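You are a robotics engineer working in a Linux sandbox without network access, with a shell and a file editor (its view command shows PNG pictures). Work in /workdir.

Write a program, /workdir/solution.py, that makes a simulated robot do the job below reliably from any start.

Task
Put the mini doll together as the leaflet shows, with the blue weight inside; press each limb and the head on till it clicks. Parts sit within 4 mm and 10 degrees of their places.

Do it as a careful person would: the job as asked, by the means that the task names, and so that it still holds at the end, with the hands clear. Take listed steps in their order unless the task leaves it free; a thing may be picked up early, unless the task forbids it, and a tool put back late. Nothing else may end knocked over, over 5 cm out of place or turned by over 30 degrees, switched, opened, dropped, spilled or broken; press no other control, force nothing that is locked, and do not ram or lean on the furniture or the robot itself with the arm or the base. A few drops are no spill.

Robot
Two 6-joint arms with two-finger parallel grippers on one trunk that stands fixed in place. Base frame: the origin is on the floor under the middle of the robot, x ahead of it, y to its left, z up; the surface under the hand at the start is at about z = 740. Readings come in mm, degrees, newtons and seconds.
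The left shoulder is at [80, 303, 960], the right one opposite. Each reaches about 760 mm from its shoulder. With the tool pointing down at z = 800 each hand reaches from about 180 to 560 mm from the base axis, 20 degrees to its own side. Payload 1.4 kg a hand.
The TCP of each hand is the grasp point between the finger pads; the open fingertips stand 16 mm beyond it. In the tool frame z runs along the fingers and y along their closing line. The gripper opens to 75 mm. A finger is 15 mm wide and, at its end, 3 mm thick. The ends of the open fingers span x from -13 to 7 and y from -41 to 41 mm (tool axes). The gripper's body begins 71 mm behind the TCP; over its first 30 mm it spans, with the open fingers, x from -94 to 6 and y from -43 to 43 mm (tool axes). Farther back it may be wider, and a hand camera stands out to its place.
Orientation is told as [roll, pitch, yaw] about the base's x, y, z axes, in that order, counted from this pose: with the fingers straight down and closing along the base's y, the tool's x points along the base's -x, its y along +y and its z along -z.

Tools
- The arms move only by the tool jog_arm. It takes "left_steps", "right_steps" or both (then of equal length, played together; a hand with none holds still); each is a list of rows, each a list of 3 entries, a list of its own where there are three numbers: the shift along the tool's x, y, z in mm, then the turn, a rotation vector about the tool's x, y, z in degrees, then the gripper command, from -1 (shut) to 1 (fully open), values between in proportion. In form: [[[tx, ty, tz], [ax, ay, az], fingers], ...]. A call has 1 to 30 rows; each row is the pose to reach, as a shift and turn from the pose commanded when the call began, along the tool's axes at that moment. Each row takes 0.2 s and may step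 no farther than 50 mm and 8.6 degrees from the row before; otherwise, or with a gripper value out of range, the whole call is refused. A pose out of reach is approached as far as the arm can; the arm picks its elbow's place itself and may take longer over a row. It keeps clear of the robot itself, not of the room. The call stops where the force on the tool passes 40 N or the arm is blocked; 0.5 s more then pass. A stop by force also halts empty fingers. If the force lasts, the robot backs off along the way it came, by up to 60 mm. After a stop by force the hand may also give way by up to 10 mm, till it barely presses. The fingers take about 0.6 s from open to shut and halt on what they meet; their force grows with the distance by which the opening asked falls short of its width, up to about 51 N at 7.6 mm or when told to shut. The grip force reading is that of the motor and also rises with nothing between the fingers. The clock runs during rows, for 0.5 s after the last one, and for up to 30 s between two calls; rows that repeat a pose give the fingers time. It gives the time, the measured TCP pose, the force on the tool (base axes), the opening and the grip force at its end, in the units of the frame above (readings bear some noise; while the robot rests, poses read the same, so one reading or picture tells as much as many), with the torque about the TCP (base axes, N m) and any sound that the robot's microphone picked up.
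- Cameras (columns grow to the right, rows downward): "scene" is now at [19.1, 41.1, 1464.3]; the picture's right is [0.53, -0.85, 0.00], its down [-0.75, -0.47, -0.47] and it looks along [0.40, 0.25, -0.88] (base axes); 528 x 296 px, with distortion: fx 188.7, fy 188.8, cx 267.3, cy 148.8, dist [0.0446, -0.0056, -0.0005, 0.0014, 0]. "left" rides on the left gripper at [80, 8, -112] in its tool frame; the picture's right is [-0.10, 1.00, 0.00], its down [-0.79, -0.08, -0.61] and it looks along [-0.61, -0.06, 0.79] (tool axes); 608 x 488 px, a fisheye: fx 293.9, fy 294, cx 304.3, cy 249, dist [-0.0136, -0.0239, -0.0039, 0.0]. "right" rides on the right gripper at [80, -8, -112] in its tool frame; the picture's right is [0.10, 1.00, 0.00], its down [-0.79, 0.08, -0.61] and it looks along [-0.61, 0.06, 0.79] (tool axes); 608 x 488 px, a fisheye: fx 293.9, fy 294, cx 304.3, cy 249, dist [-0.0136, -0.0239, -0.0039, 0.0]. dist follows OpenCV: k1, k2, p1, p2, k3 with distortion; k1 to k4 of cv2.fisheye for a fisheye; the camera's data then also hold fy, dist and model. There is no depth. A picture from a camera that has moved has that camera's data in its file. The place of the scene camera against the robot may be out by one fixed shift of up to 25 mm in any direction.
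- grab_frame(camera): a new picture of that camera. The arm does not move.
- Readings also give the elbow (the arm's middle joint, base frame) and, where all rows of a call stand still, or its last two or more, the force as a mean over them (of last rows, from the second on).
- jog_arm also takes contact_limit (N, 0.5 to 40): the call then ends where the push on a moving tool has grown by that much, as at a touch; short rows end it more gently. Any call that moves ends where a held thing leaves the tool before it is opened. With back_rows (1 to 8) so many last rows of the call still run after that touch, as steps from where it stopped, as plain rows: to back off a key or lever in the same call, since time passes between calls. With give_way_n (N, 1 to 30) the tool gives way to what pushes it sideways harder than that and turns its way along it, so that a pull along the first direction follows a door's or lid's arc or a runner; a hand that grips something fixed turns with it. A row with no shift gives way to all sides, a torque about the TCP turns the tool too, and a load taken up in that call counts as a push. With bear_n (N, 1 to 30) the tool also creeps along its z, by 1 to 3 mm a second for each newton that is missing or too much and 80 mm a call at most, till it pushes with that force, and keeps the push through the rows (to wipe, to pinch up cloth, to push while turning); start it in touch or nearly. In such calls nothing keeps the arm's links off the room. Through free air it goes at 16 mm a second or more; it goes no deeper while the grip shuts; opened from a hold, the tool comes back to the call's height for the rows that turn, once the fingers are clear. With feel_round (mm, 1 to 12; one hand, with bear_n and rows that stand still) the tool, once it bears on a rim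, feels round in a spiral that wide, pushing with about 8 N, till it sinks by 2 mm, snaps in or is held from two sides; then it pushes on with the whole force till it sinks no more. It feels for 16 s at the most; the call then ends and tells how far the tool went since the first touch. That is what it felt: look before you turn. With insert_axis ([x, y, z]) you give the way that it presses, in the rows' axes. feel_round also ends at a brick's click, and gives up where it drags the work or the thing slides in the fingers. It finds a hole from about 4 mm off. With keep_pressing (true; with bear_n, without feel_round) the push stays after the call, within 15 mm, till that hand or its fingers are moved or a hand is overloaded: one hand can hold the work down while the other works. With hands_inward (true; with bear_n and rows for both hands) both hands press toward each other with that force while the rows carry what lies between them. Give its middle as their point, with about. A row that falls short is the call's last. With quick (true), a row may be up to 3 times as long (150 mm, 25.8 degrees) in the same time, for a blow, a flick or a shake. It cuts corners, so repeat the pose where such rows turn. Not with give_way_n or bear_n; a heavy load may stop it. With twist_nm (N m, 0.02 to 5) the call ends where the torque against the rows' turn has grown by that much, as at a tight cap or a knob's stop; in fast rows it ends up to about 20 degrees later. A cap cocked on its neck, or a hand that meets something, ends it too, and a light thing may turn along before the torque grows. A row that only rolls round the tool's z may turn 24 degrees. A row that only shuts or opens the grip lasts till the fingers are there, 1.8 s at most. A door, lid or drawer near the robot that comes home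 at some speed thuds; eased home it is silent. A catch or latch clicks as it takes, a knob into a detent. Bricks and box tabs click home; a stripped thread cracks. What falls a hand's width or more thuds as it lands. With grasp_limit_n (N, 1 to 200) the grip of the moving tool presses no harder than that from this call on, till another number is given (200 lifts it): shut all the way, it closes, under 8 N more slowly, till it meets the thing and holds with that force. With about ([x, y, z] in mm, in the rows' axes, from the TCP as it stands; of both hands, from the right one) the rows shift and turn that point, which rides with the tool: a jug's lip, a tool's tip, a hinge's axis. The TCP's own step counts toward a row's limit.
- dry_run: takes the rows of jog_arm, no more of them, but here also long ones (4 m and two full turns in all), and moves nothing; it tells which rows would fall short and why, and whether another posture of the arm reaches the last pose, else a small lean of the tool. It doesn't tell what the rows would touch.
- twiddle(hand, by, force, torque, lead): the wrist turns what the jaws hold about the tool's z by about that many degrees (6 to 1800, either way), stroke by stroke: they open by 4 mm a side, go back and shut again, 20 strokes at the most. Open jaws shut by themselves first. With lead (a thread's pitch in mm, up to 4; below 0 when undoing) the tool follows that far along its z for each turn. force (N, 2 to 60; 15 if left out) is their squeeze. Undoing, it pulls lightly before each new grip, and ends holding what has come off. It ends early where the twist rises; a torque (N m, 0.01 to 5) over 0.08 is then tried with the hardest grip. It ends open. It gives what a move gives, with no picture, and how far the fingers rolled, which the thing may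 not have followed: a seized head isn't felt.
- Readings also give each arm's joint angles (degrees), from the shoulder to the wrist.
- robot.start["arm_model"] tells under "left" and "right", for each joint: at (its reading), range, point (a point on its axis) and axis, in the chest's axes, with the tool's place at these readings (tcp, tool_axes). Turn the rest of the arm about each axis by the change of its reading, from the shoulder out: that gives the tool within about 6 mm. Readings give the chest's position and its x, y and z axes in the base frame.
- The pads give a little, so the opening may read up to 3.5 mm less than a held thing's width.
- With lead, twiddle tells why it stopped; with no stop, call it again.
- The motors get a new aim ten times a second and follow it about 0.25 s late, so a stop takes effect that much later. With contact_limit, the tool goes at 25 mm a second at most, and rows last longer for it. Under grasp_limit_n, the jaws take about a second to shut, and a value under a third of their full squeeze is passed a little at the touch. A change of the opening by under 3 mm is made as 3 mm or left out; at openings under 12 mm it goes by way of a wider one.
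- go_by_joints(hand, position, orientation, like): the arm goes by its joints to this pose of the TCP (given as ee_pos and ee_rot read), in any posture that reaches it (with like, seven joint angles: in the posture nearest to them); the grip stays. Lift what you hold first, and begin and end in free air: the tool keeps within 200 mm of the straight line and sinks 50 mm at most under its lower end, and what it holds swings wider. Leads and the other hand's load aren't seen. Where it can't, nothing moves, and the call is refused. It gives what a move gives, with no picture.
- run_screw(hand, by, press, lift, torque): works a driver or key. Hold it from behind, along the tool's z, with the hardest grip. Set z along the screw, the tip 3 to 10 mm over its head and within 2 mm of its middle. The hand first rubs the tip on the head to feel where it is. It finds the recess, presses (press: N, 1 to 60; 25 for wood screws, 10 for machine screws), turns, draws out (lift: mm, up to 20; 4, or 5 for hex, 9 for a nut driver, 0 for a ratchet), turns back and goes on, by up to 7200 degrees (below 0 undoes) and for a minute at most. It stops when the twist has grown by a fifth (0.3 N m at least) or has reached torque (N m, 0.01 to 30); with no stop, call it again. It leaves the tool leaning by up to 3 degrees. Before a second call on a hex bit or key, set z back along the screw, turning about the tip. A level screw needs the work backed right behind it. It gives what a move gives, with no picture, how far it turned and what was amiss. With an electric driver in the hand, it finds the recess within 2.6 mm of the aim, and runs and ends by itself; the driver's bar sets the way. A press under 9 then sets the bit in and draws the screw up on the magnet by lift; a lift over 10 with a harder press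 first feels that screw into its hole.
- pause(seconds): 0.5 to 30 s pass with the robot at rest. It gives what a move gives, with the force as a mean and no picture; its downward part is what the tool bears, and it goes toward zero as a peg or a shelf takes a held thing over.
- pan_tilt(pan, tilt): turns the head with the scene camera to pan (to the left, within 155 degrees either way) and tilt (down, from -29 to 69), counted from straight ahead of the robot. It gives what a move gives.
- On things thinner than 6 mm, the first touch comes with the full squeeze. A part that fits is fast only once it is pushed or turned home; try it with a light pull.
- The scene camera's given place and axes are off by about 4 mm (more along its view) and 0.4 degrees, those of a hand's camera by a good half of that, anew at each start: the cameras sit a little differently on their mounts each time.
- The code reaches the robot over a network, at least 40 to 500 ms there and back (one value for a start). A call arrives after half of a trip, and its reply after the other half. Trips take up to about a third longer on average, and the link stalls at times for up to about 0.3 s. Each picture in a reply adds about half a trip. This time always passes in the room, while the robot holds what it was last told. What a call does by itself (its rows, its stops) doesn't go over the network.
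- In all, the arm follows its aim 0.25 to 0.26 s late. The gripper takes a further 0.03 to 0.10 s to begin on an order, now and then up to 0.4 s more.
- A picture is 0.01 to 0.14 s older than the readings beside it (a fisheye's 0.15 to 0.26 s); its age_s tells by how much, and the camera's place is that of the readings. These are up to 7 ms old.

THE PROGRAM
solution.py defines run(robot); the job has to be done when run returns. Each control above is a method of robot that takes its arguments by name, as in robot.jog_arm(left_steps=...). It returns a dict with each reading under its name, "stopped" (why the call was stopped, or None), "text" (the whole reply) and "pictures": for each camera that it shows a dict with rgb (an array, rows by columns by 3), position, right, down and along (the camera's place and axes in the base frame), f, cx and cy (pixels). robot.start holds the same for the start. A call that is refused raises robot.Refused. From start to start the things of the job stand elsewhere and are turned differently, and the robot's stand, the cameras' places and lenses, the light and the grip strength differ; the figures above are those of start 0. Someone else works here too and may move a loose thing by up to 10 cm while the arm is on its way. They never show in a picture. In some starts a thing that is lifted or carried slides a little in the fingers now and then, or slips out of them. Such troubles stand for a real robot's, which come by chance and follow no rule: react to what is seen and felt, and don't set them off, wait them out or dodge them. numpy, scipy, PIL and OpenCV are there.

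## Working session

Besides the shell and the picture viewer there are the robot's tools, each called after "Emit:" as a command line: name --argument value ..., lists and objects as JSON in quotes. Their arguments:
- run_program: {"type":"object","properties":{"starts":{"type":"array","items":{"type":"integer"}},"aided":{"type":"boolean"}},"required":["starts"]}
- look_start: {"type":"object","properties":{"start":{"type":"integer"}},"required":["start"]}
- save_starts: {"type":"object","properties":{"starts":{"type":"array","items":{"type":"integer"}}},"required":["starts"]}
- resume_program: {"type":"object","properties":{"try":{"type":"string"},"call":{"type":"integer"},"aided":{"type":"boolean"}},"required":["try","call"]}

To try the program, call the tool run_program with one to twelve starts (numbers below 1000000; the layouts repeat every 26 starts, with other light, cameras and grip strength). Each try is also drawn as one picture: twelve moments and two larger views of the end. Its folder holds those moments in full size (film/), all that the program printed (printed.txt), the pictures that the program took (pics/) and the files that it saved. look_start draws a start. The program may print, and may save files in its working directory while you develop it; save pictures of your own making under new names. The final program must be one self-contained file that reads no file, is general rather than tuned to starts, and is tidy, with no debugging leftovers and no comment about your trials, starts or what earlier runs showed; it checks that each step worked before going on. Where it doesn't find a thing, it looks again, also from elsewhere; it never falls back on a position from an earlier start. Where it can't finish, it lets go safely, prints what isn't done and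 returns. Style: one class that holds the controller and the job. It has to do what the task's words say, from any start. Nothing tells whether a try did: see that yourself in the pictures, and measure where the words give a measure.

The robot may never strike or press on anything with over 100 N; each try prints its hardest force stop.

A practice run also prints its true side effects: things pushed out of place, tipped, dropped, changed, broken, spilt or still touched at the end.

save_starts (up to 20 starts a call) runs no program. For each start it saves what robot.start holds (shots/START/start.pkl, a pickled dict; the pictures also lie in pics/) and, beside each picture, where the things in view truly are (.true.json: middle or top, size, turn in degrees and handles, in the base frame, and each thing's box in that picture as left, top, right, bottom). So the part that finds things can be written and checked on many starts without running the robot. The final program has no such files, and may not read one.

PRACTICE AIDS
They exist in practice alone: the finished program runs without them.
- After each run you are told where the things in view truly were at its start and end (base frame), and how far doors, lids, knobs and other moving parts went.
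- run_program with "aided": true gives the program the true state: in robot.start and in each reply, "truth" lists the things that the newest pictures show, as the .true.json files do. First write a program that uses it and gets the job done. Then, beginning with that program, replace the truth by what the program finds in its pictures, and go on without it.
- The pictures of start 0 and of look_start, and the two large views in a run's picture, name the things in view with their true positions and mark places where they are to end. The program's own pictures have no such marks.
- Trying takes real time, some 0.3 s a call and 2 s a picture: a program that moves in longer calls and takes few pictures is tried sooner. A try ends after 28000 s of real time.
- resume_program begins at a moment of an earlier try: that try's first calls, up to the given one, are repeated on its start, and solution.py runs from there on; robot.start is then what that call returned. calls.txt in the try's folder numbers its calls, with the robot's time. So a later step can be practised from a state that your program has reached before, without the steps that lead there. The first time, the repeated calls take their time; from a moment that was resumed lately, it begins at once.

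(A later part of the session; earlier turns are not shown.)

Emit:
run_program --starts '[220,221,222,223,224,225,226,227,228,229,230,231]'

```text
start 220: the program ran to its end; ended at 973 s after 584 calls; force stops 0; side effects: none; picture: runs/069_start220/film.png
truly, at the start (base frame, mm): mini doll torso middle [450.0, 279.0, 788.0], turned -101.0 degrees; body weight middle [478.0, -22.0, 781.0], turned -18.0 degrees; mini doll leg middle [348.0, 206.0, 758.0], turned 23.0 degrees; mini doll leg middle [364.0, -174.0, 758.0], turned 20.0 degrees; mini doll arm middle [557.0, 176.0, 750.0], turned -168.0 degrees; mini doll arm middle [516.0, -90.0, 750.0], turned -155.0 degrees; mini doll head middle [534.0, 52.0, 774.0], turned -144.0 degrees; magnetic soother middle [336.0, 83.0, 748.0], turned -171.0 degrees; pink baby t-shirt middle [434.0, -550.0, 742.0], its own corners (two of the hem, then the upper outer ends) [[267.0, -703.0, 742.0], [238.0, -435.0, 745.0], [499.0, -332.0, 743.0], [543.0, -748.0, 743.0]], the middle of its top edge [593.0, -533.0, 742.0], 100% lying open
truly, at the end (base frame, mm): mini doll torso middle [479.0, 155.0, 788.0], turned -100.0 degrees; mini doll leg middle [422.0, 197.0, 760.0], turned 61.0 degrees; mini doll leg middle [411.0, 135.0, 760.0], turned 122.0 degrees; mini doll arm middle [458.0, 205.0, 809.0], turned -176.0 degrees; mini doll arm middle [443.0, 115.0, 810.0], turned 156.0 degrees; mini doll head middle [476.0, 156.0, 862.0], turned -99.0 degrees; magnetic soother middle [436.0, 162.0, 846.0], turned 81.0 degrees; pink baby t-shirt middle [434.0, -550.0, 742.0], its own corners (two of the hem, then the upper outer ends) [[267.0, -703.0, 742.0], [238.0, -435.0, 745.0], [499.0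, -332.0, 743.0], [543.0, -748.0, 743.0]], the middle of its top edge [593.0, -533.0, 742.0], 100% lying open
 | The doll is put together.

start 221: the program ran to its end; ended at 1342 s after 778 calls; force stops 0; side effects: none; picture: runs/069_start221/film.png
truly, at the start (base frame, mm): mini doll torso middle [491.0, 185.0, 788.0], turned 13.0 degrees; body weight middle [683.0, -13.0, 781.0], turned 3.0 degrees; mini doll leg middle [511.0, 100.0, 758.0], turned -18.0 degrees; mini doll leg middle [472.0, -202.0, 758.0], turned 7.0 degrees; mini doll arm middle [627.0, 139.0, 750.0], turned 150.0 degrees; mini doll arm middle [666.0, -172.0, 750.0], turned -169.0 degrees; mini doll head middle [676.0, -291.0, 774.0], turned 17.0 degrees
truly, at the end (base frame, mm): mini doll torso middle [534.0, -14.0, 788.0], turned -92.0 degrees; mini doll leg middle [472.0, 20.0, 760.0], turned -126.0 degrees; mini doll leg middle [470.0, -43.0, 760.0], turned -176.0 degrees; mini doll arm middle [507.0, 33.0, 809.0], turned -168.0 degrees; mini doll arm middle [504.0, -59.0, 810.0], turned 164.0 degrees; mini doll head middle [531.0, -14.0, 862.0], turned -91.0 degrees; magnetic soother middle [491.0, -13.0, 846.0], turned 89.0 degrees
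the weight has slid in the fingers | The doll is put together.

start 222: the program ran to its end; ended at 1273 s after 797 calls; force stops 0; side effects: none; picture: runs/069_start222/film.png
truly, at the start (base frame, mm): mini doll torso middle [545.0, -193.0, 788.0], turned 166.0 degrees; body weight middle [744.0, 110.0, 781.0], turned -93.0 degrees; mini doll leg middle [498.0, 246.0, 758.0], turned 13.0 degrees; mini doll leg middle [524.0, 6.0, 758.0], turned -5.0 degrees; mini doll arm middle [625.0, 155.0, 750.0], turned 153.0 degrees; mini doll arm middle [703.0, -38.0, 750.0], turned 174.0 degrees; mini doll head middle [503.0, 100.0, 774.0], turned 76.0 degrees; magnetic soother middle [672.0, -137.0, 748.0], turned -150.0 degrees
truly, at the end (base frame, mm): mini doll torso middle [519.0, -176.0, 788.0], turned -82.0 degrees; mini doll leg middle [452.0, -154.0, 760.0], turned 87.0 degrees; mini doll leg middle [461.0, -216.0, 760.0], turned 123.0 degrees; mini doll arm middle [485.0, -135.0, 809.0], turned -159.0 degrees; mini doll arm middle [497.0, -226.0, 810.0], turned 174.0 degrees; mini doll head middle [516.0, -177.0, 862.0], turned -84.0 degrees; magnetic soother middle [476.0, -181.0, 846.0], turned 96.0 degrees
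the right hand was stopped; no room to set the left arm down; the fingers missed the soother | The doll is put together.

start 223: the program ran to its end; ended at 1402 s after 756 calls; force stops 0; side effects: none; picture: runs/069_start223/film.png
truly, at the start (base frame, mm): mini doll torso middle [479.0, 90.0, 788.0], turned 88.0 degrees; body weight middle [725.0, 358.0, 781.0], turned 135.0 degrees; mini doll leg middle [587.0, 177.0, 758.0], turned 10.0 degrees; mini doll leg middle [613.0, 105.0, 758.0], turned 3.0 degrees; mini doll arm middle [529.0, 269.0, 750.0], turned 155.0 degrees; mini doll arm middle [654.0, 10.0, 750.0], turned 163.0 degrees; mini doll head middle [594.0, -159.0, 774.0], turned -26.0 degrees; pink baby t-shirt middle [633.0, -450.0, 742.0], its own corners (two of the hem, then the upper outer ends) [[466.0, -603.0, 742.0], [438.0, -335.0, 745.0], [699.0, -233.0, 743.0], [743.0, -649.0, 743.0]], the middle of its top edge [793.0, -433.0, 742.0], 100% lying open
truly, at the end (base frame, mm): mini doll torso middle [534.0, 73.0, 788.0], turned -81.0 degrees; mini doll leg middle [467.0, 95.0, 760.0], turned 150.0 degrees; mini doll leg middle [477.0, 32.0, 760.0], turned -65.0 degrees; mini doll arm middle [499.0, 114.0, 809.0], turned -158.0 degrees; mini doll arm middle [513.0, 23.0, 809.0], turned 175.0 degrees; mini doll head middle [531.0, 72.0, 862.0], turned -81.0 degrees; magnetic soother middle [492.0, 66.0, 846.0], turned 99.0 degrees; pink baby t-shirt middle [633.0, -450.0, 742.0], its own corners (two of the hem, then the upper outer ends) [[466.0, -603.0, 742.0], [438.0, -335.0, 745.0], [699.0, -233.0, 743.0], [743.0, -649.0, 743.0]], the middle of its top edge [793.0, -433.0, 742.0], 100% lying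 open
the torso has moved; the left hand was stopped | The doll is put together.

start 224: the program ran to its end; ended at 1075 s after 601 calls; force stops 0; side effects: none; picture: runs/069_start224/film.png
truly, at the start (base frame, mm): mini doll torso middle [431.0, 127.0, 788.0], turned 46.0 degrees; body weight middle [495.0, 359.0, 781.0], turned -167.0 degrees; mini doll leg middle [435.0, 286.0, 758.0], turned 0.0 degrees; mini doll leg middle [457.0, -35.0, 758.0], turned 2.0 degrees; mini doll arm middle [601.0, 157.0, 750.0], turned -161.0 degrees; mini doll arm middle [581.0, -22.0, 750.0], turned -166.0 degrees; mini doll head middle [480.0, -130.0, 774.0], turned 32.0 degrees; magnetic soother middle [539.0, -234.0, 748.0], turned 139.0 degrees; pink baby t-shirt middle [533.0, -500.0, 742.0], its own corners (two of the hem, then the upper outer ends) [[366.0, -653.0, 742.0], [338.0, -385.0, 745.0], [599.0, -283.0, 743.0], [643.0, -699.0, 743.0]], the middle of its top edge [693.0, -483.0, 742.0], 100% lying open
truly, at the end (base frame, mm): mini doll torso middle [490.0, 155.0, 788.0], turned -89.0 degrees; mini doll leg middle [426.0, 185.0, 760.0], turned -115.0 degrees; mini doll leg middle [427.0, 122.0, 760.0], turned 125.0 degrees; mini doll arm middle [460.0, 200.0, 809.0], turned -165.0 degrees; mini doll arm middle [462.0, 109.0, 810.0], turned 167.0 degrees; mini doll head middle [487.0, 155.0, 862.0], turned -89.0 degrees; magnetic soother middle [446.0, 154.0, 846.0], turned -89.0 degrees; pink baby t-shirt middle [533.0, -500.0, 742.0], its own corners (two of the hem, then the upper outer ends) [[366.0, -653.0, 742.0], [338.0, -385.0, 745.0], [599.0, -283.0, 743.0], [643.0, -699.0, 743.0]], the middle of its top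 edge [693.0, -483.0, 742.0], 100% lying open
the right hand was stopped; the fingers missed the soother | The doll is put together.

start 225: the program ran to its end; ended at 1045 s after 662 calls; force stops 0; side effects: none; picture: runs/069_start225/film.png
truly, at the start (base frame, mm): mini doll torso middle [558.0, 302.0, 788.0], turned 166.0 degrees; body weight middle [714.0, 120.0, 781.0], turned -61.0 degrees; mini doll leg middle [459.0, 165.0, 758.0], turned 11.0 degrees; mini doll leg middle [548.0, -65.0, 758.0], turned 6.0 degrees; mini doll arm middle [536.0, 87.0, 750.0], turned -175.0 degrees; mini doll arm middle [682.0, -129.0, 750.0], turned 170.0 degrees; mini doll head middle [563.0, -190.0, 774.0], turned -154.0 degrees; magnetic soother middle [698.0, 49.0, 748.0], turned -76.0 degrees; pink baby t-shirt middle [634.0, -550.0, 742.0], its own corners (two of the hem, then the upper outer ends) [[467.0, -703.0, 742.0], [438.0, -435.0, 745.0], [699.0, -332.0, 743.0], [743.0, -748.0, 743.0]], the middle of its top edge [793.0, -533.0, 742.0], 100% lying open
truly, at the end (base frame, mm): mini doll torso middle [468.0, 71.0, 788.0], turned -82.0 degrees; mini doll leg middle [402.0, 93.0, 760.0], turned 78.0 degrees; mini doll leg middle [410.0, 31.0, 760.0], turned 127.0 degrees; mini doll arm middle [434.0, 112.0, 810.0], turned -158.0 degrees; mini doll arm middle [446.0, 21.0, 810.0], turned 174.0 degrees; mini doll head middle [465.0, 70.0, 862.0], turned -82.0 degrees; magnetic soother middle [425.0, 65.0, 846.0], turned 98.0 degrees
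 | The doll is put together.

start 226: the program ran to its end; ended at 1281 s after 743 calls; force stops 0; side effects: none; picture: runs/069_start226/film.png
truly, at the start (base frame, mm): mini doll torso middle [493.0, 92.0, 788.0], turned -149.0 degrees; body weight middle [583.0, 181.0, 781.0], turned 20.0 degrees; mini doll leg middle [450.0, 218.0, 758.0], turned -5.0 degrees; mini doll leg middle [441.0, -7.0, 758.0], turned -18.0 degrees; mini doll arm middle [565.0, 271.0, 750.0], turned -180.0 degrees; mini doll arm middle [608.0, 60.0, 750.0], turned -164.0 degrees; mini doll head middle [542.0, -188.0, 774.0], turned 99.0 degrees; magnetic soother middle [526.0, 16.0, 748.0], turned 19.0 degrees
truly, at the end (base frame, mm): mini doll torso middle [502.0, 110.0, 788.0], turned -100.0 degrees; mini doll leg middle [445.0, 151.0, 760.0], turned 66.0 degrees; mini doll leg middle [435.0, 89.0, 760.0], turned -174.0 degrees; mini doll arm middle [482.0, 160.0, 810.0], turned -176.0 degrees; mini doll arm middle [466.0, 69.0, 810.0], turned 156.0 degrees; mini doll head middle [499.0, 110.0, 862.0], turned -100.0 degrees; magnetic soother middle [460.0, 117.0, 846.0], turned 80.0 degrees; pink baby t-shirt middle [583.0, -500.0, 742.0], its own corners (two of the hem, then the upper outer ends) [[416.0, -653.0, 742.0], [388.0, -385.0, 745.0], [649.0, -283.0, 743.0], [693.0, -699.0, 743.0]], the middle of its top edge [743.0, -483.0, 742.0], 100% lying open
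no room to set the left arm down; the head slipped out | The doll is put together.

start 227: the program ran to its end; ended at 1348 s after 747 calls; force stops 0; side effects: none; picture: runs/069_start227/film.png
truly, at the start (base frame, mm): mini doll torso middle [532.0, 62.0, 788.0], turned 12.0 degrees; body weight middle [469.0, 186.0, 781.0], turned -81.0 degrees; mini doll leg middle [511.0, 240.0, 758.0], turned 17.0 degrees; mini doll leg middle [458.0, -52.0, 758.0], turned -16.0 degrees; mini doll arm middle [542.0, 175.0, 750.0], turned 173.0 degrees; mini doll arm middle [611.0, -53.0, 750.0], turned 175.0 degrees; mini doll head middle [533.0, -199.0, 774.0], turned -136.0 degrees; magnetic soother middle [446.0, 35.0, 748.0], turned -116.0 degrees; pink baby t-shirt middle [584.0, -500.0, 742.0], its own corners (two of the hem, then the upper outer ends) [[417.0, -653.0, 742.0], [388.0, -385.0, 745.0], [649.0, -282.0, 743.0], [693.0, -698.0, 743.0]], the middle of its top edge [743.0, -483.0, 742.0], 100% lying open
truly, at the end (base frame, mm): mini doll torso middle [505.0, 120.0, 788.0], turned -87.0 degrees; mini doll leg middle [444.0, 86.0, 760.0], turned 121.0 degrees; mini doll leg middle [441.0, 149.0, 760.0], turned 98.0 degrees; mini doll arm middle [475.0, 165.0, 809.0], turned -163.0 degrees; mini doll arm middle [479.0, 73.0, 810.0], turned 169.0 degrees; mini doll head middle [502.0, 120.0, 862.0], turned -87.0 degrees; magnetic soother middle [462.0, 118.0, 846.0], turned 93.0 degrees; pink baby t-shirt middle [584.0, -500.0, 742.0], its own corners (two of the hem, then the upper outer ends) [[417.0, -653.0, 742.0], [388.0, -385.0, 745.0], [649.0, -282.0, 743.0], [693.0, -698.0, 743.0]], the middle of its top edge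 [743.0, -483.0, 742.0], 100% lying open
the left arm has moved; the left hand was stopped | The doll is put together.

start 228: the program ran to its end; ended at 930 s after 558 calls; force stops 0; side effects: none; picture: runs/069_start228/film.png
truly, at the start (base frame, mm): mini doll torso middle [395.0, 266.0, 788.0], turned 44.0 degrees; body weight middle [527.0, 280.0, 781.0], turned 125.0 degrees; mini doll leg middle [557.0, 83.0, 758.0], turned 1.0 degrees; mini doll leg middle [450.0, -42.0, 758.0], turned 27.0 degrees; mini doll arm middle [566.0, 161.0, 750.0], turned -169.0 degrees; mini doll arm middle [527.0, -122.0, 750.0], turned -173.0 degrees; mini doll head middle [557.0, 9.0, 774.0], turned 97.0 degrees; magnetic soother middle [340.0, -84.0, 748.0], turned -150.0 degrees; pink baby t-shirt middle [533.0, -550.0, 742.0], its own corners (two of the hem, then the upper outer ends) [[366.0, -703.0, 742.0], [338.0, -435.0, 745.0], [599.0, -333.0, 743.0], [643.0, -749.0, 743.0]], the middle of its top edge [693.0, -533.0, 742.0], 100% lying open
truly, at the end (base frame, mm): mini doll torso middle [459.0, 166.0, 788.0], turned -88.0 degrees; mini doll leg middle [395.0, 195.0, 760.0], turned 74.0 degrees; mini doll leg middle [397.0, 132.0, 760.0], turned -71.0 degrees; mini doll arm middle [429.0, 211.0, 809.0], turned -164.0 degrees; mini doll arm middle [433.0, 119.0, 810.0], turned 168.0 degrees; mini doll head middle [456.0, 166.0, 862.0], turned -88.0 degrees; magnetic soother middle [416.0, 165.0, 846.0], turned 92.0 degrees; pink baby t-shirt middle [533.0, -550.0, 742.0], its own corners (two of the hem, then the upper outer ends) [[366.0, -703.0, 742.0], [338.0, -435.0, 745.0], [599.0, -333.0, 743.0], [643.0, -749.0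, 743.0]], the middle of its top edge [693.0, -533.0, 742.0], 100% lying open
 | The doll is put together.

start 229: the program ran to its end; ended at 1107 s after 700 calls; force stops 0; side effects: none; picture: runs/069_start229/film.png
truly, at the start (base frame, mm): mini doll torso middle [506.0, 93.0, 788.0], turned -83.0 degrees; body weight middle [469.0, -14.0, 781.0], turned 50.0 degrees; mini doll leg middle [542.0, 250.0, 758.0], turned 23.0 degrees; mini doll leg middle [621.0, -151.0, 758.0], turned 6.0 degrees; mini doll arm middle [697.0, 154.0, 750.0], turned 170.0 degrees; mini doll arm middle [666.0, -6.0, 750.0], turned 172.0 degrees; mini doll head middle [548.0, -301.0, 774.0], turned -120.0 degrees; magnetic soother middle [590.0, 63.0, 748.0], turned -84.0 degrees
truly, at the end (base frame, mm): mini doll torso middle [542.0, 144.0, 788.0], turned -86.0 degrees; mini doll leg middle [477.0, 171.0, 760.0], turned 79.0 degrees; mini doll leg middle [481.0, 108.0, 760.0], turned -124.0 degrees; mini doll arm middle [510.0, 188.0, 810.0], turned -162.0 degrees; mini doll arm middle [517.0, 96.0, 810.0], turned 170.0 degrees; mini doll head middle [539.0, 144.0, 862.0], turned -88.0 degrees; magnetic soother middle [498.0, 142.0, 846.0], turned 92.0 degrees
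the torso has moved | The doll is put together.

start 230: the program ran to its end; ended at 1181 s after 749 calls; force stops 0; side effects: none; picture: runs/069_start230/film.png
truly, at the start (base frame, mm): mini doll torso middle [519.0, -201.0, 788.0], turned -172.0 degrees; body weight middle [686.0, 263.0, 781.0], turned -9.0 degrees; mini doll leg middle [464.0, 210.0, 758.0], turned 37.0 degrees; mini doll leg middle [586.0, -11.0, 758.0], turned 12.0 degrees; mini doll arm middle [562.0, 233.0, 750.0], turned -149.0 degrees; mini doll arm middle [626.0, -76.0, 750.0], turned -172.0 degrees; mini doll head middle [564.0, 75.0, 774.0], turned 115.0 degrees; magnetic soother middle [633.0, 66.0, 748.0], turned -174.0 degrees
truly, at the end (base frame, mm): mini doll torso middle [496.0, 126.0, 788.0], turned -101.0 degrees; mini doll leg middle [439.0, 169.0, 760.0], turned 62.0 degrees; mini doll leg middle [428.0, 107.0, 760.0], turned 107.0 degrees; mini doll arm middle [476.0, 176.0, 809.0], turned -177.0 degrees; mini doll arm middle [459.0, 86.0, 810.0], turned 155.0 degrees; mini doll head middle [493.0, 127.0, 862.0], turned -100.0 degrees; magnetic soother middle [453.0, 134.0, 846.0], turned 80.0 degrees; pink baby t-shirt middle [583.0, -550.0, 742.0], its own corners (two of the hem, then the upper outer ends) [[416.0, -703.0, 742.0], [388.0, -435.0, 745.0], [649.0, -333.0, 743.0], [693.0, -749.0, 743.0]], the middle of its top edge [743.0, -533.0, 742.0], 100% lying open
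the left arm is not where it was | The doll is put together.

start 231: the program ran to its end; ended at 1145 s after 676 calls; force stops 0; side effects: none; picture: runs/069_start231/film.png
truly, at the start (base frame, mm): mini doll torso middle [470.0, 26.0, 788.0], turned -37.0 degrees; body weight middle [120.0, 460.0, 781.0], turned 69.0 degrees; mini doll leg middle [277.0, 365.0, 758.0], turned 66.0 degrees; mini doll leg middle [314.0, 286.0, 758.0], turned 75.0 degrees; mini doll arm middle [262.0, 483.0, 750.0], turned -159.0 degrees; mini doll arm middle [412.0, 332.0, 750.0], turned -126.0 degrees; mini doll head middle [551.0, 206.0, 774.0], turned 68.0 degrees; magnetic soother middle [341.0, 157.0, 748.0], turned -150.0 degrees; leaflet middle [461.0, 559.0, 873.0], turned -55.0 degrees; pink baby t-shirt middle [731.0, -117.0, 742.0], its own corners (two of the hem, then the upper outer ends) [[721.0, -344.0, 742.0], [512.0, -174.0, 745.0], [623.0, 83.0, 743.0], [948.0, -181.0, 743.0]], the middle of its top edge [832.0, 8.0, 742.0], 100% lying open
truly, at the end (base frame, mm): mini doll torso middle [479.0, 18.0, 788.0], turned -91.0 degrees; mini doll leg middle [417.0, 51.0, 760.0], turned 80.0 degrees; mini doll leg middle [416.0, -12.0, 760.0], turned -77.0 degrees; mini doll arm middle [452.0, 65.0, 809.0], turned -167.0 degrees; mini doll arm middle [450.0, -27.0, 810.0], turned 165.0 degrees; mini doll head middle [476.0, 18.0, 862.0], turned -89.0 degrees; magnetic soother middle [436.0, 18.0, 846.0], turned -90.0 degrees; leaflet middle [461.0, 559.0, 873.0], turned -55.0 degrees
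 | The doll is put together.
```

```bash
cd /workdir/dev; for s in 221 222 223 224 226 227 229 230; do echo "== $s"; grep -n -B7 -A3 '^Setback' ../runs/069_start$s/dbg/log.txt | cut -c1-230; done
```

```text
== 221
41-#102 look right True torso:0.90/353/2 head:0.99/139/0 weigh:0.96/201/0 leg:0.97/159/0 lefta:0.90/159/0 sooth:0.93/40/0
42-#107 look left True torso:0.81/361/0 weigh:0.99/146/0 lefta:0.83/120/0 sooth:0.95/32/0
43-#108 look right True torso:0.91/376/1 head:0.96/130/0 weigh:0.96/201/0 leg:0.93/173/0 lefta:0.88/161/1 sooth:0.95/38/0
44-#108 read [ 0.14 -0.89 92.41] seen [ 1.24 -0.05 93.1  -0.66  0.29  1.68] F [-2.3 -2.8 -1.1]
45-#112 look left True torso:0.75/331/0 weigh:0.93/134/3 lefta:0.83/120/0 sooth:0.95/32/0
46-#113 look right True torso:0.77/424/1 head:0.98/139/0 weigh:0.97/202/1 leg:0.94/210/0 lefta:0.81/154/0 sooth:0.95/23/0
47-#113 read [-0.93 -0.04 71.99] seen [-2.17 -1.1  71.11 -0.49  0.97  1.11] F [ 4.1  3.6 -0.4]
48:Setback: the weight has slid in the fingers
49-#113 RECOVER [('assemble', 2502), ('assemble', 2263), ('engage', 2188), ('check_grasp', 2133)]
50-#119 PICK right weight at [519.84 -20.06 848.77  -2.28   1.6  -62.2 ] tilt 54
51-#121 picked 20.9 [ 0. -0.  0.  0.  0.  0.]
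== 222
218-#437 look left True torso:0.73/263/0 !weigh:0.44/19/0 leg:0.86/294/0 leg:0.92/187/0 right:0.86/159/0 sooth:0.94/42/0
219-#443 look left True torso:0.59/244/0 weigh:0.97/52/0 leg:0.95/209/0 leg:0.96/140/0 right:0.90/64/0 sooth:0.92/50/0
220-#447 look right True torso:0.87/413/0 leg:0.90/116/1 leg:0.73/341/0 lefta:0.99/50/0 right:0.87/43/0 sooth:0.95/50/0
221-#452 done right arm [ 0.9  -0.3   0.05 -0.88  0.64  0.76]
222-#452 JOB left arm
223-#452 PICK right left arm at [563.19  20.79 750.97   3.9   -2.37 -87.42] tilt 48
224-#454 look right True head:0.97/243/0 lefta:0.86/304/11
225:Setback: the right hand was stopped
226-#454 RECOVER [('assemble', 2502), ('assemble', 2251), ('pick', 2486), ('pick', 2060), ('grip', 2038), ('check', 1574)]
227-#459 PICK left left arm at [563.29  21.22 750.93   3.91  -2.43 -87.38] tilt 32
228-#465 look left True torso:0.59/156/0 head:0.97/277/1 weigh:0.99/36/0 lefta:0.92/237/0 right:1.00/101/0 sooth:0.93/42/0
--
230-#471 look left True head:0.97/348/2 lefta:0.87/215/0 sooth:0.94/44/0
231-#474 look left True head:0.97/346/0 lefta:0.81/206/0 sooth:0.93/44/0
232-#479 look left False head:0.98/345/2 !lefta:0.50/94/2 sooth:0.67/44/0
233-#480 look left True head:0.98/346/0 lefta:0.96/142/4 sooth:0.73/44/0
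234-#483 picked 14.8 [-6.75 -9.03  3.09 -0.73  4.84 12.27]
235-#483 PUT [ 626.91   13.11  752.4     5.63   -4.61 -170.2 ]
236-#486 look left True head:0.79/411/2 leg:0.72/49/1 leg:0.71/37/0 lefta:0.72/125/2
237:Setback: no room to set the left arm down
238-#486 RECOVER [('prepare', 2494), ('prepare', 2004), ('restage', 1915), ('move', 1857), ('put_down', 2489), ('put_down', 2086)]
239-#492 PICK left left arm at [ 581.82   24.26  752.42   -5.37   -5.48 -170.12] tilt 28
240-#492 picked 14.8 [0. 0. 0. 0. 0. 0.]
--
352-#714 done head [ 0.18 -0.45 -0.39 -0.26 -0.31 -0.82]
353-#714 JOB soother
354-#714 PICK left soother at [517.41  11.36 740.54  -0.45   0.94 -52.05] tilt -16
355-#718 look left True torso:0.75/159/0 head:0.94/153/1 sooth:0.99/83/1
356-#721 look left True torso:0.78/185/0 head:0.95/98/0 lefta:0.92/31/0 sooth:0.99/99/1
357-#723 look left True torso:0.82/222/0 lefta:0.85/37/0 sooth:0.98/113/0
358-#728 look left True torso:0.78/218/1 !leg:0.68/17/0 right:0.53/84/0 sooth:0.93/124/0
359:Setback: the fingers missed the soother
360-#731 RECOVER [('assemble', 2502), ('assemble', 2251), ('pick', 2486), ('pick', 2060), ('grip', 2043)]
361-#737 JOB soother
362-#737 PICK left soother at [517.16  11.45 740.59  -0.45   0.86 -52.07] tilt -16
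== 223
17-#30 look right True torso:0.88/217/6 head:0.99/129/0
18-#33 look right True torso:0.90/327/4 head:0.98/143/0 leg:0.96/114/0 leg:0.98/117/0 lefta:0.97/107/0 sooth:0.96/41/0
19-#35 look right True head:0.97/140/0
20-#37 PICK left torso at [477.13  89.18 740.36   0.06   0.19  -1.53] tilt -8
21-#40 FORGET torso
22-#40 FOUND torso [478. 162. 740.  -0.  -0. -13.] merit 0.82
23-#40 look left True torso:0.91/618/0 leg:0.99/228/1 leg:0.99/208/0 lefta:0.89/195/0 sooth:0.94/44/0
24:Setback: the torso has moved
25-#40 RECOVER [('prepare', 2494), ('prepare', 1997), ('place_doll', 1956), ('move', 1856), ('pick', 2486), ('pick', 2060), ('grip', 2034), ('find_in_place', 2022)]
26-#46 look left True torso:0.88/536/0 weigh:0.98/140/0 leg:0.99/136/0 leg:1.02/133/0 lefta:0.84/155/0 right:0.88/240/0
27-#49 look left True torso:0.87/610/0 weigh:0.97/119/2 leg:0.96/135/0 leg:0.99/155/0 lefta:0.90/142/0 right:0.92/125/0
--
79-#155 PICK left leg at [ 625.02  175.78  753.54   -1.32    0.25 -177.2 ] tilt 48
80-#159 look left True torso:0.78/341/2 weigh:0.96/65/0 leg:0.98/254/0 leg:0.97/220/0 lefta:0.76/126/0 right:0.95/266/2
81-#164 look left True torso:0.81/478/1 weigh:0.95/66/0 leg:0.98/254/0 leg:0.95/228/0 lefta:0.67/117/0 right:0.96/352/1
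82-#167 look left True torso:0.81/480/1 weigh:0.92/45/0 leg:0.93/250/0 leg:0.85/227/0 lefta:0.67/114/1 right:0.95/373/0
83-#170 look left True torso:0.76/495/0 weigh:0.95/32/0 leg:0.90/255/0 leg:0.83/183/0 lefta:0.69/114/0 right:0.92/374/0
84-#176 look left True torso:0.61/550/13 weigh:0.83/34/0 leg:0.85/162/0 leg:0.83/232/8 lefta:0.59/107/0 right:0.89/372/9
85-#177 STOPPED stopped in row 6 (left hand): the held thing left the tool; the commanded pose is now the measured one
86:Setback: the left hand was stopped
87-#177 RECOVER [('assemble', 2502), ('assemble', 2251), ('pick', 2486), ('pick', 2063), ('check', 1574)]
88-#179 FORGET leg
89-#187 FOUND leg [ 623.  171.  754.   -1.   -0. -176.] merit 0.95
== 224
180-#350 look right True torso:0.88/224/3 head:0.98/465/5 lefta:0.65/83/0 sooth:0.92/55/0
181-#356 look right True head:0.94/465/0 lefta:0.86/208/4 sooth:0.88/30/0
182-#359 look right True torso:0.83/334/0 head:0.99/248/4 weigh:0.97/42/0 lefta:0.93/240/0 sooth:0.84/67/0
183-#359 put [-5.58 -4.82 -0.85 -0.2  -1.65  7.55]
184-#359 JOB left arm
185-#359 PICK right left arm at [565.15 -25.63 751.61   3.89  -1.46 -84.48] tilt 48
186-#362 look right True torso:0.90/193/1 leg:0.91/73/0 leg:0.94/140/0 lefta:0.90/304/3
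187:Setback: the right hand was stopped
188-#362 RECOVER [('assemble', 2502), ('assemble', 2251), ('pick', 2486), ('pick', 2060), ('grip', 2038), ('check', 1574)]
189-#364 JOB left arm
190-#364 PICK right left arm at [566.26 -24.83 750.61   3.97  -2.23 -84.37] tilt 48
--
264-#506 done head [ 0.28 -0.24 -0.2  -0.1  -0.52 -0.2 ]
265-#506 JOB soother
266-#506 PICK right soother at [ 534.42 -238.5   739.6     0.04   -0.01    0.59] tilt -24
267-#512 look right True sooth:0.99/79/3
268-#515 look right True sooth:0.99/99/0
269-#518 look right True sooth:0.99/114/0
270-#521 look right True sooth:1.00/124/0
271:Setback: the fingers missed the soother
272-#524 RECOVER [('assemble', 2502), ('assemble', 2251), ('pick', 2486), ('pick', 2060), ('grip', 2043)]
273-#528 JOB soother
274-#528 PICK right soother at [ 534.23 -238.76  739.58    0.03   -0.01    0.54] tilt -16
== 226
158-#298 look left False torso:0.78/470/1 weigh:0.96/37/0 !lefta:0.22/98/0 sooth:0.87/158/2
159-#299 look left True torso:0.80/478/0 weigh:0.98/37/0 lefta:0.90/141/5 sooth:0.88/158/0
160-#303 picked 16.5 [ -7.12 -12.65   3.97  -0.97   0.09  13.84]
161-#303 PUT [ 635.02   -9.72  752.4     5.5    -5.31 -179.48]
162-#306 look left False !torso:0.10/438/0 !head:0.46/58/1 !weigh:0.08/46/0 !leg:0.21/96/1 !lefta:0.20/149/0
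163-#307 look left False !torso:0.10/435/0 !head:0.45/58/1 !weigh:0.14/46/0 !leg:0.19/96/1 !lefta:0.50/115/3
164-#308 look left True !torso:0.09/439/0 !head:0.56/43/1 !weigh:0.15/46/0 !leg:0.18/96/1 lefta:0.74/94/1
165:Setback: no room to set the left arm down
166-#308 RECOVER [('prepare', 2494), ('prepare', 2004), ('restage', 1915), ('move', 1857), ('put_down', 2489), ('put_down', 2086)]
167-#311 PICK left left arm at [ 585.59   37.99  761.26    5.23  -30.9  -168.76] tilt 41
168-#311 picked 16.1 [0. 0. 0. 0. 0. 0.]
--
281-#531 PICK right head at [ 540.19 -181.72  738.39    0.41    0.15    8.59] tilt 24
282-#536 look right True head:0.95/295/10
283-#541 look right True head:0.95/345/1
284-#545 look right True head:0.90/382/0
285-#547 look right True head:0.94/397/1
286-#551 look right True head:0.92/340/0
287-#558 FORGET head
288:Setback: the head slipped out
289-#558 RECOVER [('prepare', 2494), ('prepare', 2004), ('restage', 1915), ('move', 1856), ('pick', 2486), ('pick', 2063), ('check', 1572)]
290-#562 STOPPED stopped in row 1 (right hand): the held thing left the tool; the commanded pose is now the measured one
291-#570 FOUND head [ 529. -211.  767.   73.   52.   18.] merit 0.95
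== 227
200-#360 look right True torso:0.88/423/0 leg:0.74/341/1 leg:0.93/101/1 right:0.88/43/0 sooth:0.90/104/0
201-#362 done right arm [ 0.97 -0.45  0.01 -0.99  0.43  1.09]
202-#362 PICK right left arm at [630.79 -31.03 751.63   5.27   0.57 -94.05] tilt 32
203-#366 look right True lefta:0.92/238/1
204-#368 FORGET left arm
205-#368 FOUND left arm [561.  -9. 752.   5.  -2. -98.] merit 0.92
206-#368 look right True lefta:0.89/349/0
207:Setback: the left arm has moved
208-#368 RECOVER [('prepare', 2494), ('prepare', 2004), ('restage', 1915), ('move', 1856), ('pick', 2486), ('pick', 2060), ('grip', 2034), ('find_in_place', 2022)]
209-#377 look right True torso:0.78/308/0 head:0.95/199/0 weigh:0.97/62/0 lefta:0.90/278/1 right:0.82/78/2 sooth:0.93/72/1
210-#379 look right True torso:0.92/302/0 weigh:0.97/41/0 leg:0.93/203/1 leg:0.90/162/0 lefta:0.92/287/1 right:0.88/119/0 sooth:0.87/75/1
--
294-#533 look left True head:0.96/296/7 sooth:0.81/65/5
295-#535 look left True head:0.96/349/1 sooth:0.78/21/0
296-#537 look left True head:0.95/389/1
297-#540 look left True head:0.96/401/0
298-#543 look left True head:0.95/345/1
299-#548 picked 60.3 [-1.27  1.25  2.35  0.2  -0.04  1.09]
300-#549 STOPPED stopped in row 6 (left hand): the held thing left the tool; the commanded pose is now the measured one
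301:Setback: the left hand was stopped
302-#549 RECOVER [('assemble', 2502), ('assemble', 2252), ('travel', 1563), ('check', 1574)]
303-#555 FORGET head
304-#563 FORGET soother
== 229
16-#30 look right True torso:0.88/284/1 head:0.99/125/0 weigh:0.95/106/0 leg:0.97/92/1
17-#34 look right True torso:0.89/343/5 head:0.98/140/0 weigh:0.97/113/0 leg:0.97/112/0 lefta:0.98/108/0 sooth:0.95/40/0
18-#38 look right True head:0.98/160/0 weigh:0.98/107/1 leg:0.97/115/0
19-#40 PICK left torso at [ 504.09   96.07  740.37   -0.28   -0.09 -172.39] tilt 24
20-#43 FORGET torso
21-#43 FOUND torso [ 570.  113.  740.   -0.   -0. -164.] merit 0.83
22-#43 look left True torso:0.87/653/0 weigh:0.99/179/3 leg:0.87/94/0 lefta:0.85/186/0 right:0.96/168/0 !sooth:0.00/67/0
23:Setback: the torso has moved
24-#43 RECOVER [('prepare', 2494), ('prepare', 1997), ('place_doll', 1956), ('move', 1856), ('pick', 2486), ('pick', 2060), ('grip', 2034), ('find_in_place', 2022)]
25-#50 look left True torso:0.92/576/0 head:0.95/137/11 !weigh:0.60/35/0 leg:0.98/222/3 leg:0.93/186/0 lefta:0.89/225/0 right:0.87/196/0 sooth:0.99/61/0
26-#52 look left True torso:0.92/690/0 head:0.98/128/0 weigh:0.96/220/2 leg:0.99/224/1 leg:0.90/157/0 lefta:0.87/179/0 right:0.97/155/0 sooth:0.80/60/0
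== 230
200-#388 look right True torso:0.86/513/0 head:0.97/373/0 leg:0.94/144/0 leg:0.76/346/2 right:0.88/41/0 sooth:0.94/40/0
201-#391 done right arm [ 1.03 -0.48  0.38 -1.78 -0.27  0.84]
202-#391 PICK right left arm at [639.86 -52.37 751.97   5.12   1.42 -81.24] tilt 32
203-#395 look right True head:0.98/239/0 lefta:0.94/241/4 sooth:0.92/47/0
204-#398 FORGET left arm
205-#398 look right False head:0.99/257/0 sooth:0.91/43/0
206-#399 look right False head:0.99/257/0 sooth:0.95/42/0
207:Setback: the left arm is not where it was
208-#399 RECOVER [('prepare', 2494), ('prepare', 2004), ('restage', 1915), ('move', 1856), ('pick', 2486), ('pick', 2060), ('grip', 2034), ('find_in_place', 2019)]
209-#407 FOUND left arm [703.  20. 752.   4.   0. -79.] merit 0.94
210-#407 look right True lefta:0.95/154/0 sooth:0.90/57/0
```

```bash
cd /workdir/dev; cat show.py; sed -n 1,60p off.py; sed -n 350,375p ../runs/069_start222/dbg/log.txt | cut -c1-200; sed -n 720,737p ../runs/069_start222/calls.txt | cut -c1-200
```

```text
import sys,glob,cv2,numpy as np
run=sorted(glob.glob('/workdir/runs/%s*'%sys.argv[1]))[0];ims=[];z=None
for a in sys.argv[2:]:
    if a.startswith('z'): z=[int(x) for x in a[1:].split(',')];continue
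    f=sorted(glob.glob(run+'/**/%04d_*.jpg'%int(a),recursive=True))
    if not f: print('no',a);continue
    im=cv2.imread(f[0])
    im=im[z[1]*2-z[2]*2:z[1]*2+z[2]*2,z[0]*2-z[2]*2:z[0]*2+z[2]*2] if z else im[:,120:1096]
    im=cv2.resize(im,(600,600),interpolation=cv2.INTER_AREA);cv2.putText(im,f[0].split('/')[-1][:-4],(5,20),0,.7,(0,255,255),2);ims.append(im)
n=2 if len(ims) in(2,4) else min(3,len(ims))
while len(ims)%n: ims.append(ims[0]*0)
cv2.imwrite('/workdir/tmp/a.png',np.vstack([np.hstack(ims[i:i+n]) for i in range(0,len(ims),n)]))
"""offline access to logged states and pictures"""
import sys,glob,pickle,cv2,numpy as np,os
src=''.join(open(f).read() for f in sorted(glob.glob('/workdir/src/[a-w]_*.py')))+open('/workdir/src/x_dev.py').read()
exec(compile(src,'all','exec'),globals())
_M=None
def blank():
    global _M
    s=Trial.__new__(Trial); s.robot=Record(n=0)
    if _M is None: _M=build_models()
    s.models=_M; return s
def rundir(run): return sorted(glob.glob('/workdir/runs/%s*'%run))[0]
def state(run,name):
    s=blank(); f=glob.glob(rundir(run)+'/**/%s.pkl'%(name if isinstance(name,str) else '%04d'%name),recursive=True)[0]
    s.load(open(f,'rb').read()); return s
def pic(run,n):
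    p=pickle.load(open(glob.glob(rundir(run)+'/**/%04d.pic'%n,recursive=True)[0],'rb')); p['rgb']=cv2.imdecode(p['rgb'],1); return p
def both(run,n):
    s=state(run,n); p=pic(run,n); h=s.hands[p['hand']=='right']; v=make_view(p,h.table); v.hand=h; return s,v
def overlay(s,v,fits,k=3,reach=3):
    im=cv2.resize((255*(v.rgb/255.)**.7).astype(np.uint8),None,fx=k,fy=k,interpolation=cv2.INTER_CUBIC); pts=[]
    for p,pose in fits:
        l=outline(v,p.model,pose,s.surroundings(v,p))
        if len(l.point)<3: continue
        find_edges(v,l,reach); uvs=project(v,l.point); pts.append(uvs)
        for uv,q,o in zip(uvs,l.sure,l.offset):
            cv2.circle(im,tuple(np.round(uv*k+(k-1)/2).astype(int).tolist()),1,(80,80,255) if q<.3 else (0,255,0) if abs(o)<1 else (255,0,0),-1)
    if not pts: return cv2.resize(im,(600,600))[...,::-1].copy()
    pts=np.vstack(pts); c=(pts.min(0)+pts.max(0))/2; r=max((pts.max(0)-pts.min(0)).max()/2+12,30)
    return cv2.resize(cv2.getRectSubPix(im,(int(2*r*k),)*2,tuple((c*k).tolist())),(600,600),interpolation=cv2.INTER_AREA)[...,::-1].copy()
def sheet(ims,names=None,n=3,f='/workdir/tmp/a.png'):
    for im,t in zip(ims,names or []): cv2.putText(im,t,(5,20),0,.6,(0,255,255),2)
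    while len(ims)%n: ims.append(ims[0]*0)
    cv2.imwrite(f,np.vstack([np.hstack(ims[i:i+n]) for i in range(0,len(ims),n)]))
LAY=pickle.load(open('/workdir/tmp/layouts.pkl','rb'))
def truth(n): return [true_pose(t) for t in LAY[n%26] if 'shirt' not in t['name'] and 'leaf' not in t['name']]
def reading(name,q,opening=75.):
    tool=forward(name,q); r=tool@DOWN
    return {name+'_ee_pos':tool[:3,3],name+'_ee_rot':np.array([np.arctan2(r[2,1],r[2,2]),-np.arcsin(r[2,0]),np.arctan2(r[1,0],r[0,0])])/RAD,name+'_grip_width':opening,name+'_contact_force':[0,0,0]}
def survey_replies(n):
    d='/workdir/runs/%s_start%d'%('025' if n<12 else '026' if n<24 else '027',n); out=[]
    for f in sorted(glob.glob(d+'/dbg/*.pic')):
        st=pickle.loads(pickle.loads(open(f[:-4]+'.pkl','rb').read())[1]); p=pickle.load(open(f,'rb')); p['rgb']=cv2.imdecode(p['rgb'],1)
        r={'pictures':{p['hand']:p},'hand':p['hand'],'name':f[-8:-4],'mounts':[h.mount for h in st['hands']]}
        for h in st['hands']: r.update(reading(h.name,h.q,h.opening))
        out.append(r)
    return out
def maker(first,cls=None):
    """a DollMaker that starts at these readings"""
    blank(); globals()['build_models']=lambda:_M
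    start=dict(first,pictures={})
    for name,m in zip(SIDE,first['mounts']):
        c=shift(first[name+'_ee_pos'])@turn(2,first[name+'_ee_rot'][2])@turn(1,first[name+'_ee_rot'][1])@turn(0,first[name+'_ee_rot'][0])@DOWN@m
        start['pictures'][name]=dict(position=c[:3,3],along=c[:3,2],down=c[:3,1])
    return (cls or DollMaker)(Record(start=start))
#712 look right True torso:0.87/141/0 head:0.93/291/0 leg:0.93/275/0 lefta:0.85/210/0 right:0.98/143/0
#714 look right True torso:0.97/27/0 head:0.94/244/3 lefta:0.90/159/0
#714 done head [ 0.18 -0.45 -0.39 -0.26 -0.31 -0.82]
#714 JOB soother
#714 PICK left soother at [517.41  11.36 740.54  -0.45   0.94 -52.05] tilt -16
#718 look left True torso:0.75/159/0 head:0.94/153/1 sooth:0.99/83/1
#721 look left True torso:0.78/185/0 head:0.95/98/0 lefta:0.92/31/0 sooth:0.99/99/1
#723 look left True torso:0.82/222/0 lefta:0.85/37/0 sooth:0.98/113/0
#728 look left True torso:0.78/218/1 !leg:0.68/17/0 right:0.53/84/0 sooth:0.93/124/0
Setback: the fingers missed the soother
#731 RECOVER [('assemble', 2502), ('assemble', 2251), ('pick', 2486), ('pick', 2060), ('grip', 2043)]
#737 JOB soother
#737 PICK left soother at [517.16  11.45 740.59  -0.45   0.86 -52.07] tilt -16
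#740 FORGET soother
#740 FOUND soother [530.  19. 740.  -0.   0. -52.] merit 0.93
#740 look left True sooth:0.99/80/0
#742 look left True sooth:0.99/98/0
#745 look left True sooth:0.98/115/0
#748 look left True sooth:0.96/122/0
#753 look left True sooth:0.87/52/0
#754 picked 11.4 [ 0.3   0.24 -1.59 -0.29 -1.75  0.08]
#758 look left True torso:0.95/194/0 head:0.98/240/1 lefta:0.91/177/0 right:0.93/179/0 sooth:0.75/52/0
#759 look left True torso:0.95/210/0 head:0.98/241/0 lefta:0.91/177/0 right:0.93/179/0 sooth:0.75/51/0
#761 HOLD
#764 look right True torso:0.92/163/0 head:0.98/238/0 leg:0.93/184/0 right:0.80/51/0 sooth:1.01/21/0
#765 look left True torso:0.85/220/0 head:0.96/186/0 leg:0.92/227/0 leg:0.75/296/0 lefta:0.92/170/0 right:0.81/172/0 sooth:1.08/47/0
720 1141.7 s pause
721 1141.8 s grab_frame
722 1144.1 s jog_arm
723 1144.2 s grab_frame
724 1146.5 s jog_arm
725 1147.5 s pause
726 1148.6 s pause
727 1149.7 s pause
728 1149.7 s grab_frame
729 1151.6 s jog_arm
730 1154.8 s jog_arm
731 1155.9 s pause
732 1156.9 s pause
733 1158.0 s pause
734 1159.5 s jog_arm
735 1161.1 s jog_arm
736 1164.5 s jog_arm
737 1165.5 s pause
```

```bash
cd /workdir/dev; python show.py 069_start222 z304,270,150 723 728 748 753; cp ../tmp/a.png ../tmp/b.png; sed -n 270,290p ../runs/069_start224/dbg/log.txt | cut -c1-200; python show.py 069_start224 z304,270,150 518 521 531 
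```

```text
#521 look right True sooth:1.00/124/0
Setback: the fingers missed the soother
#524 RECOVER [('assemble', 2502), ('assemble', 2251), ('pick', 2486), ('pick', 2060), ('grip', 2043)]
#528 JOB soother
#528 PICK right soother at [ 534.23 -238.76  739.58    0.03   -0.01    0.54] tilt -16
#531 FORGET soother
#531 FOUND soother [ 539. -253.  740.    0.    0.    1.] merit 0.94
#531 look right True sooth:0.99/78/0
#533 look right True sooth:0.99/97/0
#537 look right True sooth:1.00/112/0
#540 look right True sooth:0.92/111/0
#544 look right True sooth:0.98/46/0
#545 picked 11.1 [ 0.43 -1.52 -0.42 -1.78 -0.36  0.16]
#549 look right True torso:0.92/194/0 head:0.97/228/0 lefta:0.92/175/0 right:0.93/175/0 sooth:0.92/46/0
#550 look right True torso:0.94/201/0 head:0.96/228/0 lefta:0.91/177/0 right:0.93/172/0 sooth:0.92/46/0
#553 HOLD
#563 look left True torso:0.85/154/0 head:0.96/250/0 leg:0.96/153/0 !right:0.83/28/0 sooth:0.94/26/0
#564 look right True torso:0.84/199/0 head:0.94/172/0 leg:0.92/317/0 leg:0.90/234/1 lefta:0.83/173/0 right:0.93/170/0 sooth:1.00/45/0
#564 read [  1.6  -12.11  28.07] seen [  0.52 -12.23  26.45  -0.7    0.6    0.1 ] F [-0.5 -0.4  0.8]
#566 look left True torso:0.87/299/0 head:0.74/230/0 leg:0.92/48/0 leg:0.93/140/0 !lefta:0.59/24/0 right:0.76/84/0 sooth:1.07/24/0
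#567 look right True torso:0.84/204/0 head:0.92/157/0 leg:0.91/311/0 leg:0.89/241/0 lefta:0.86/172/0 right:0.92/164/0 sooth:0.99/46/0
```

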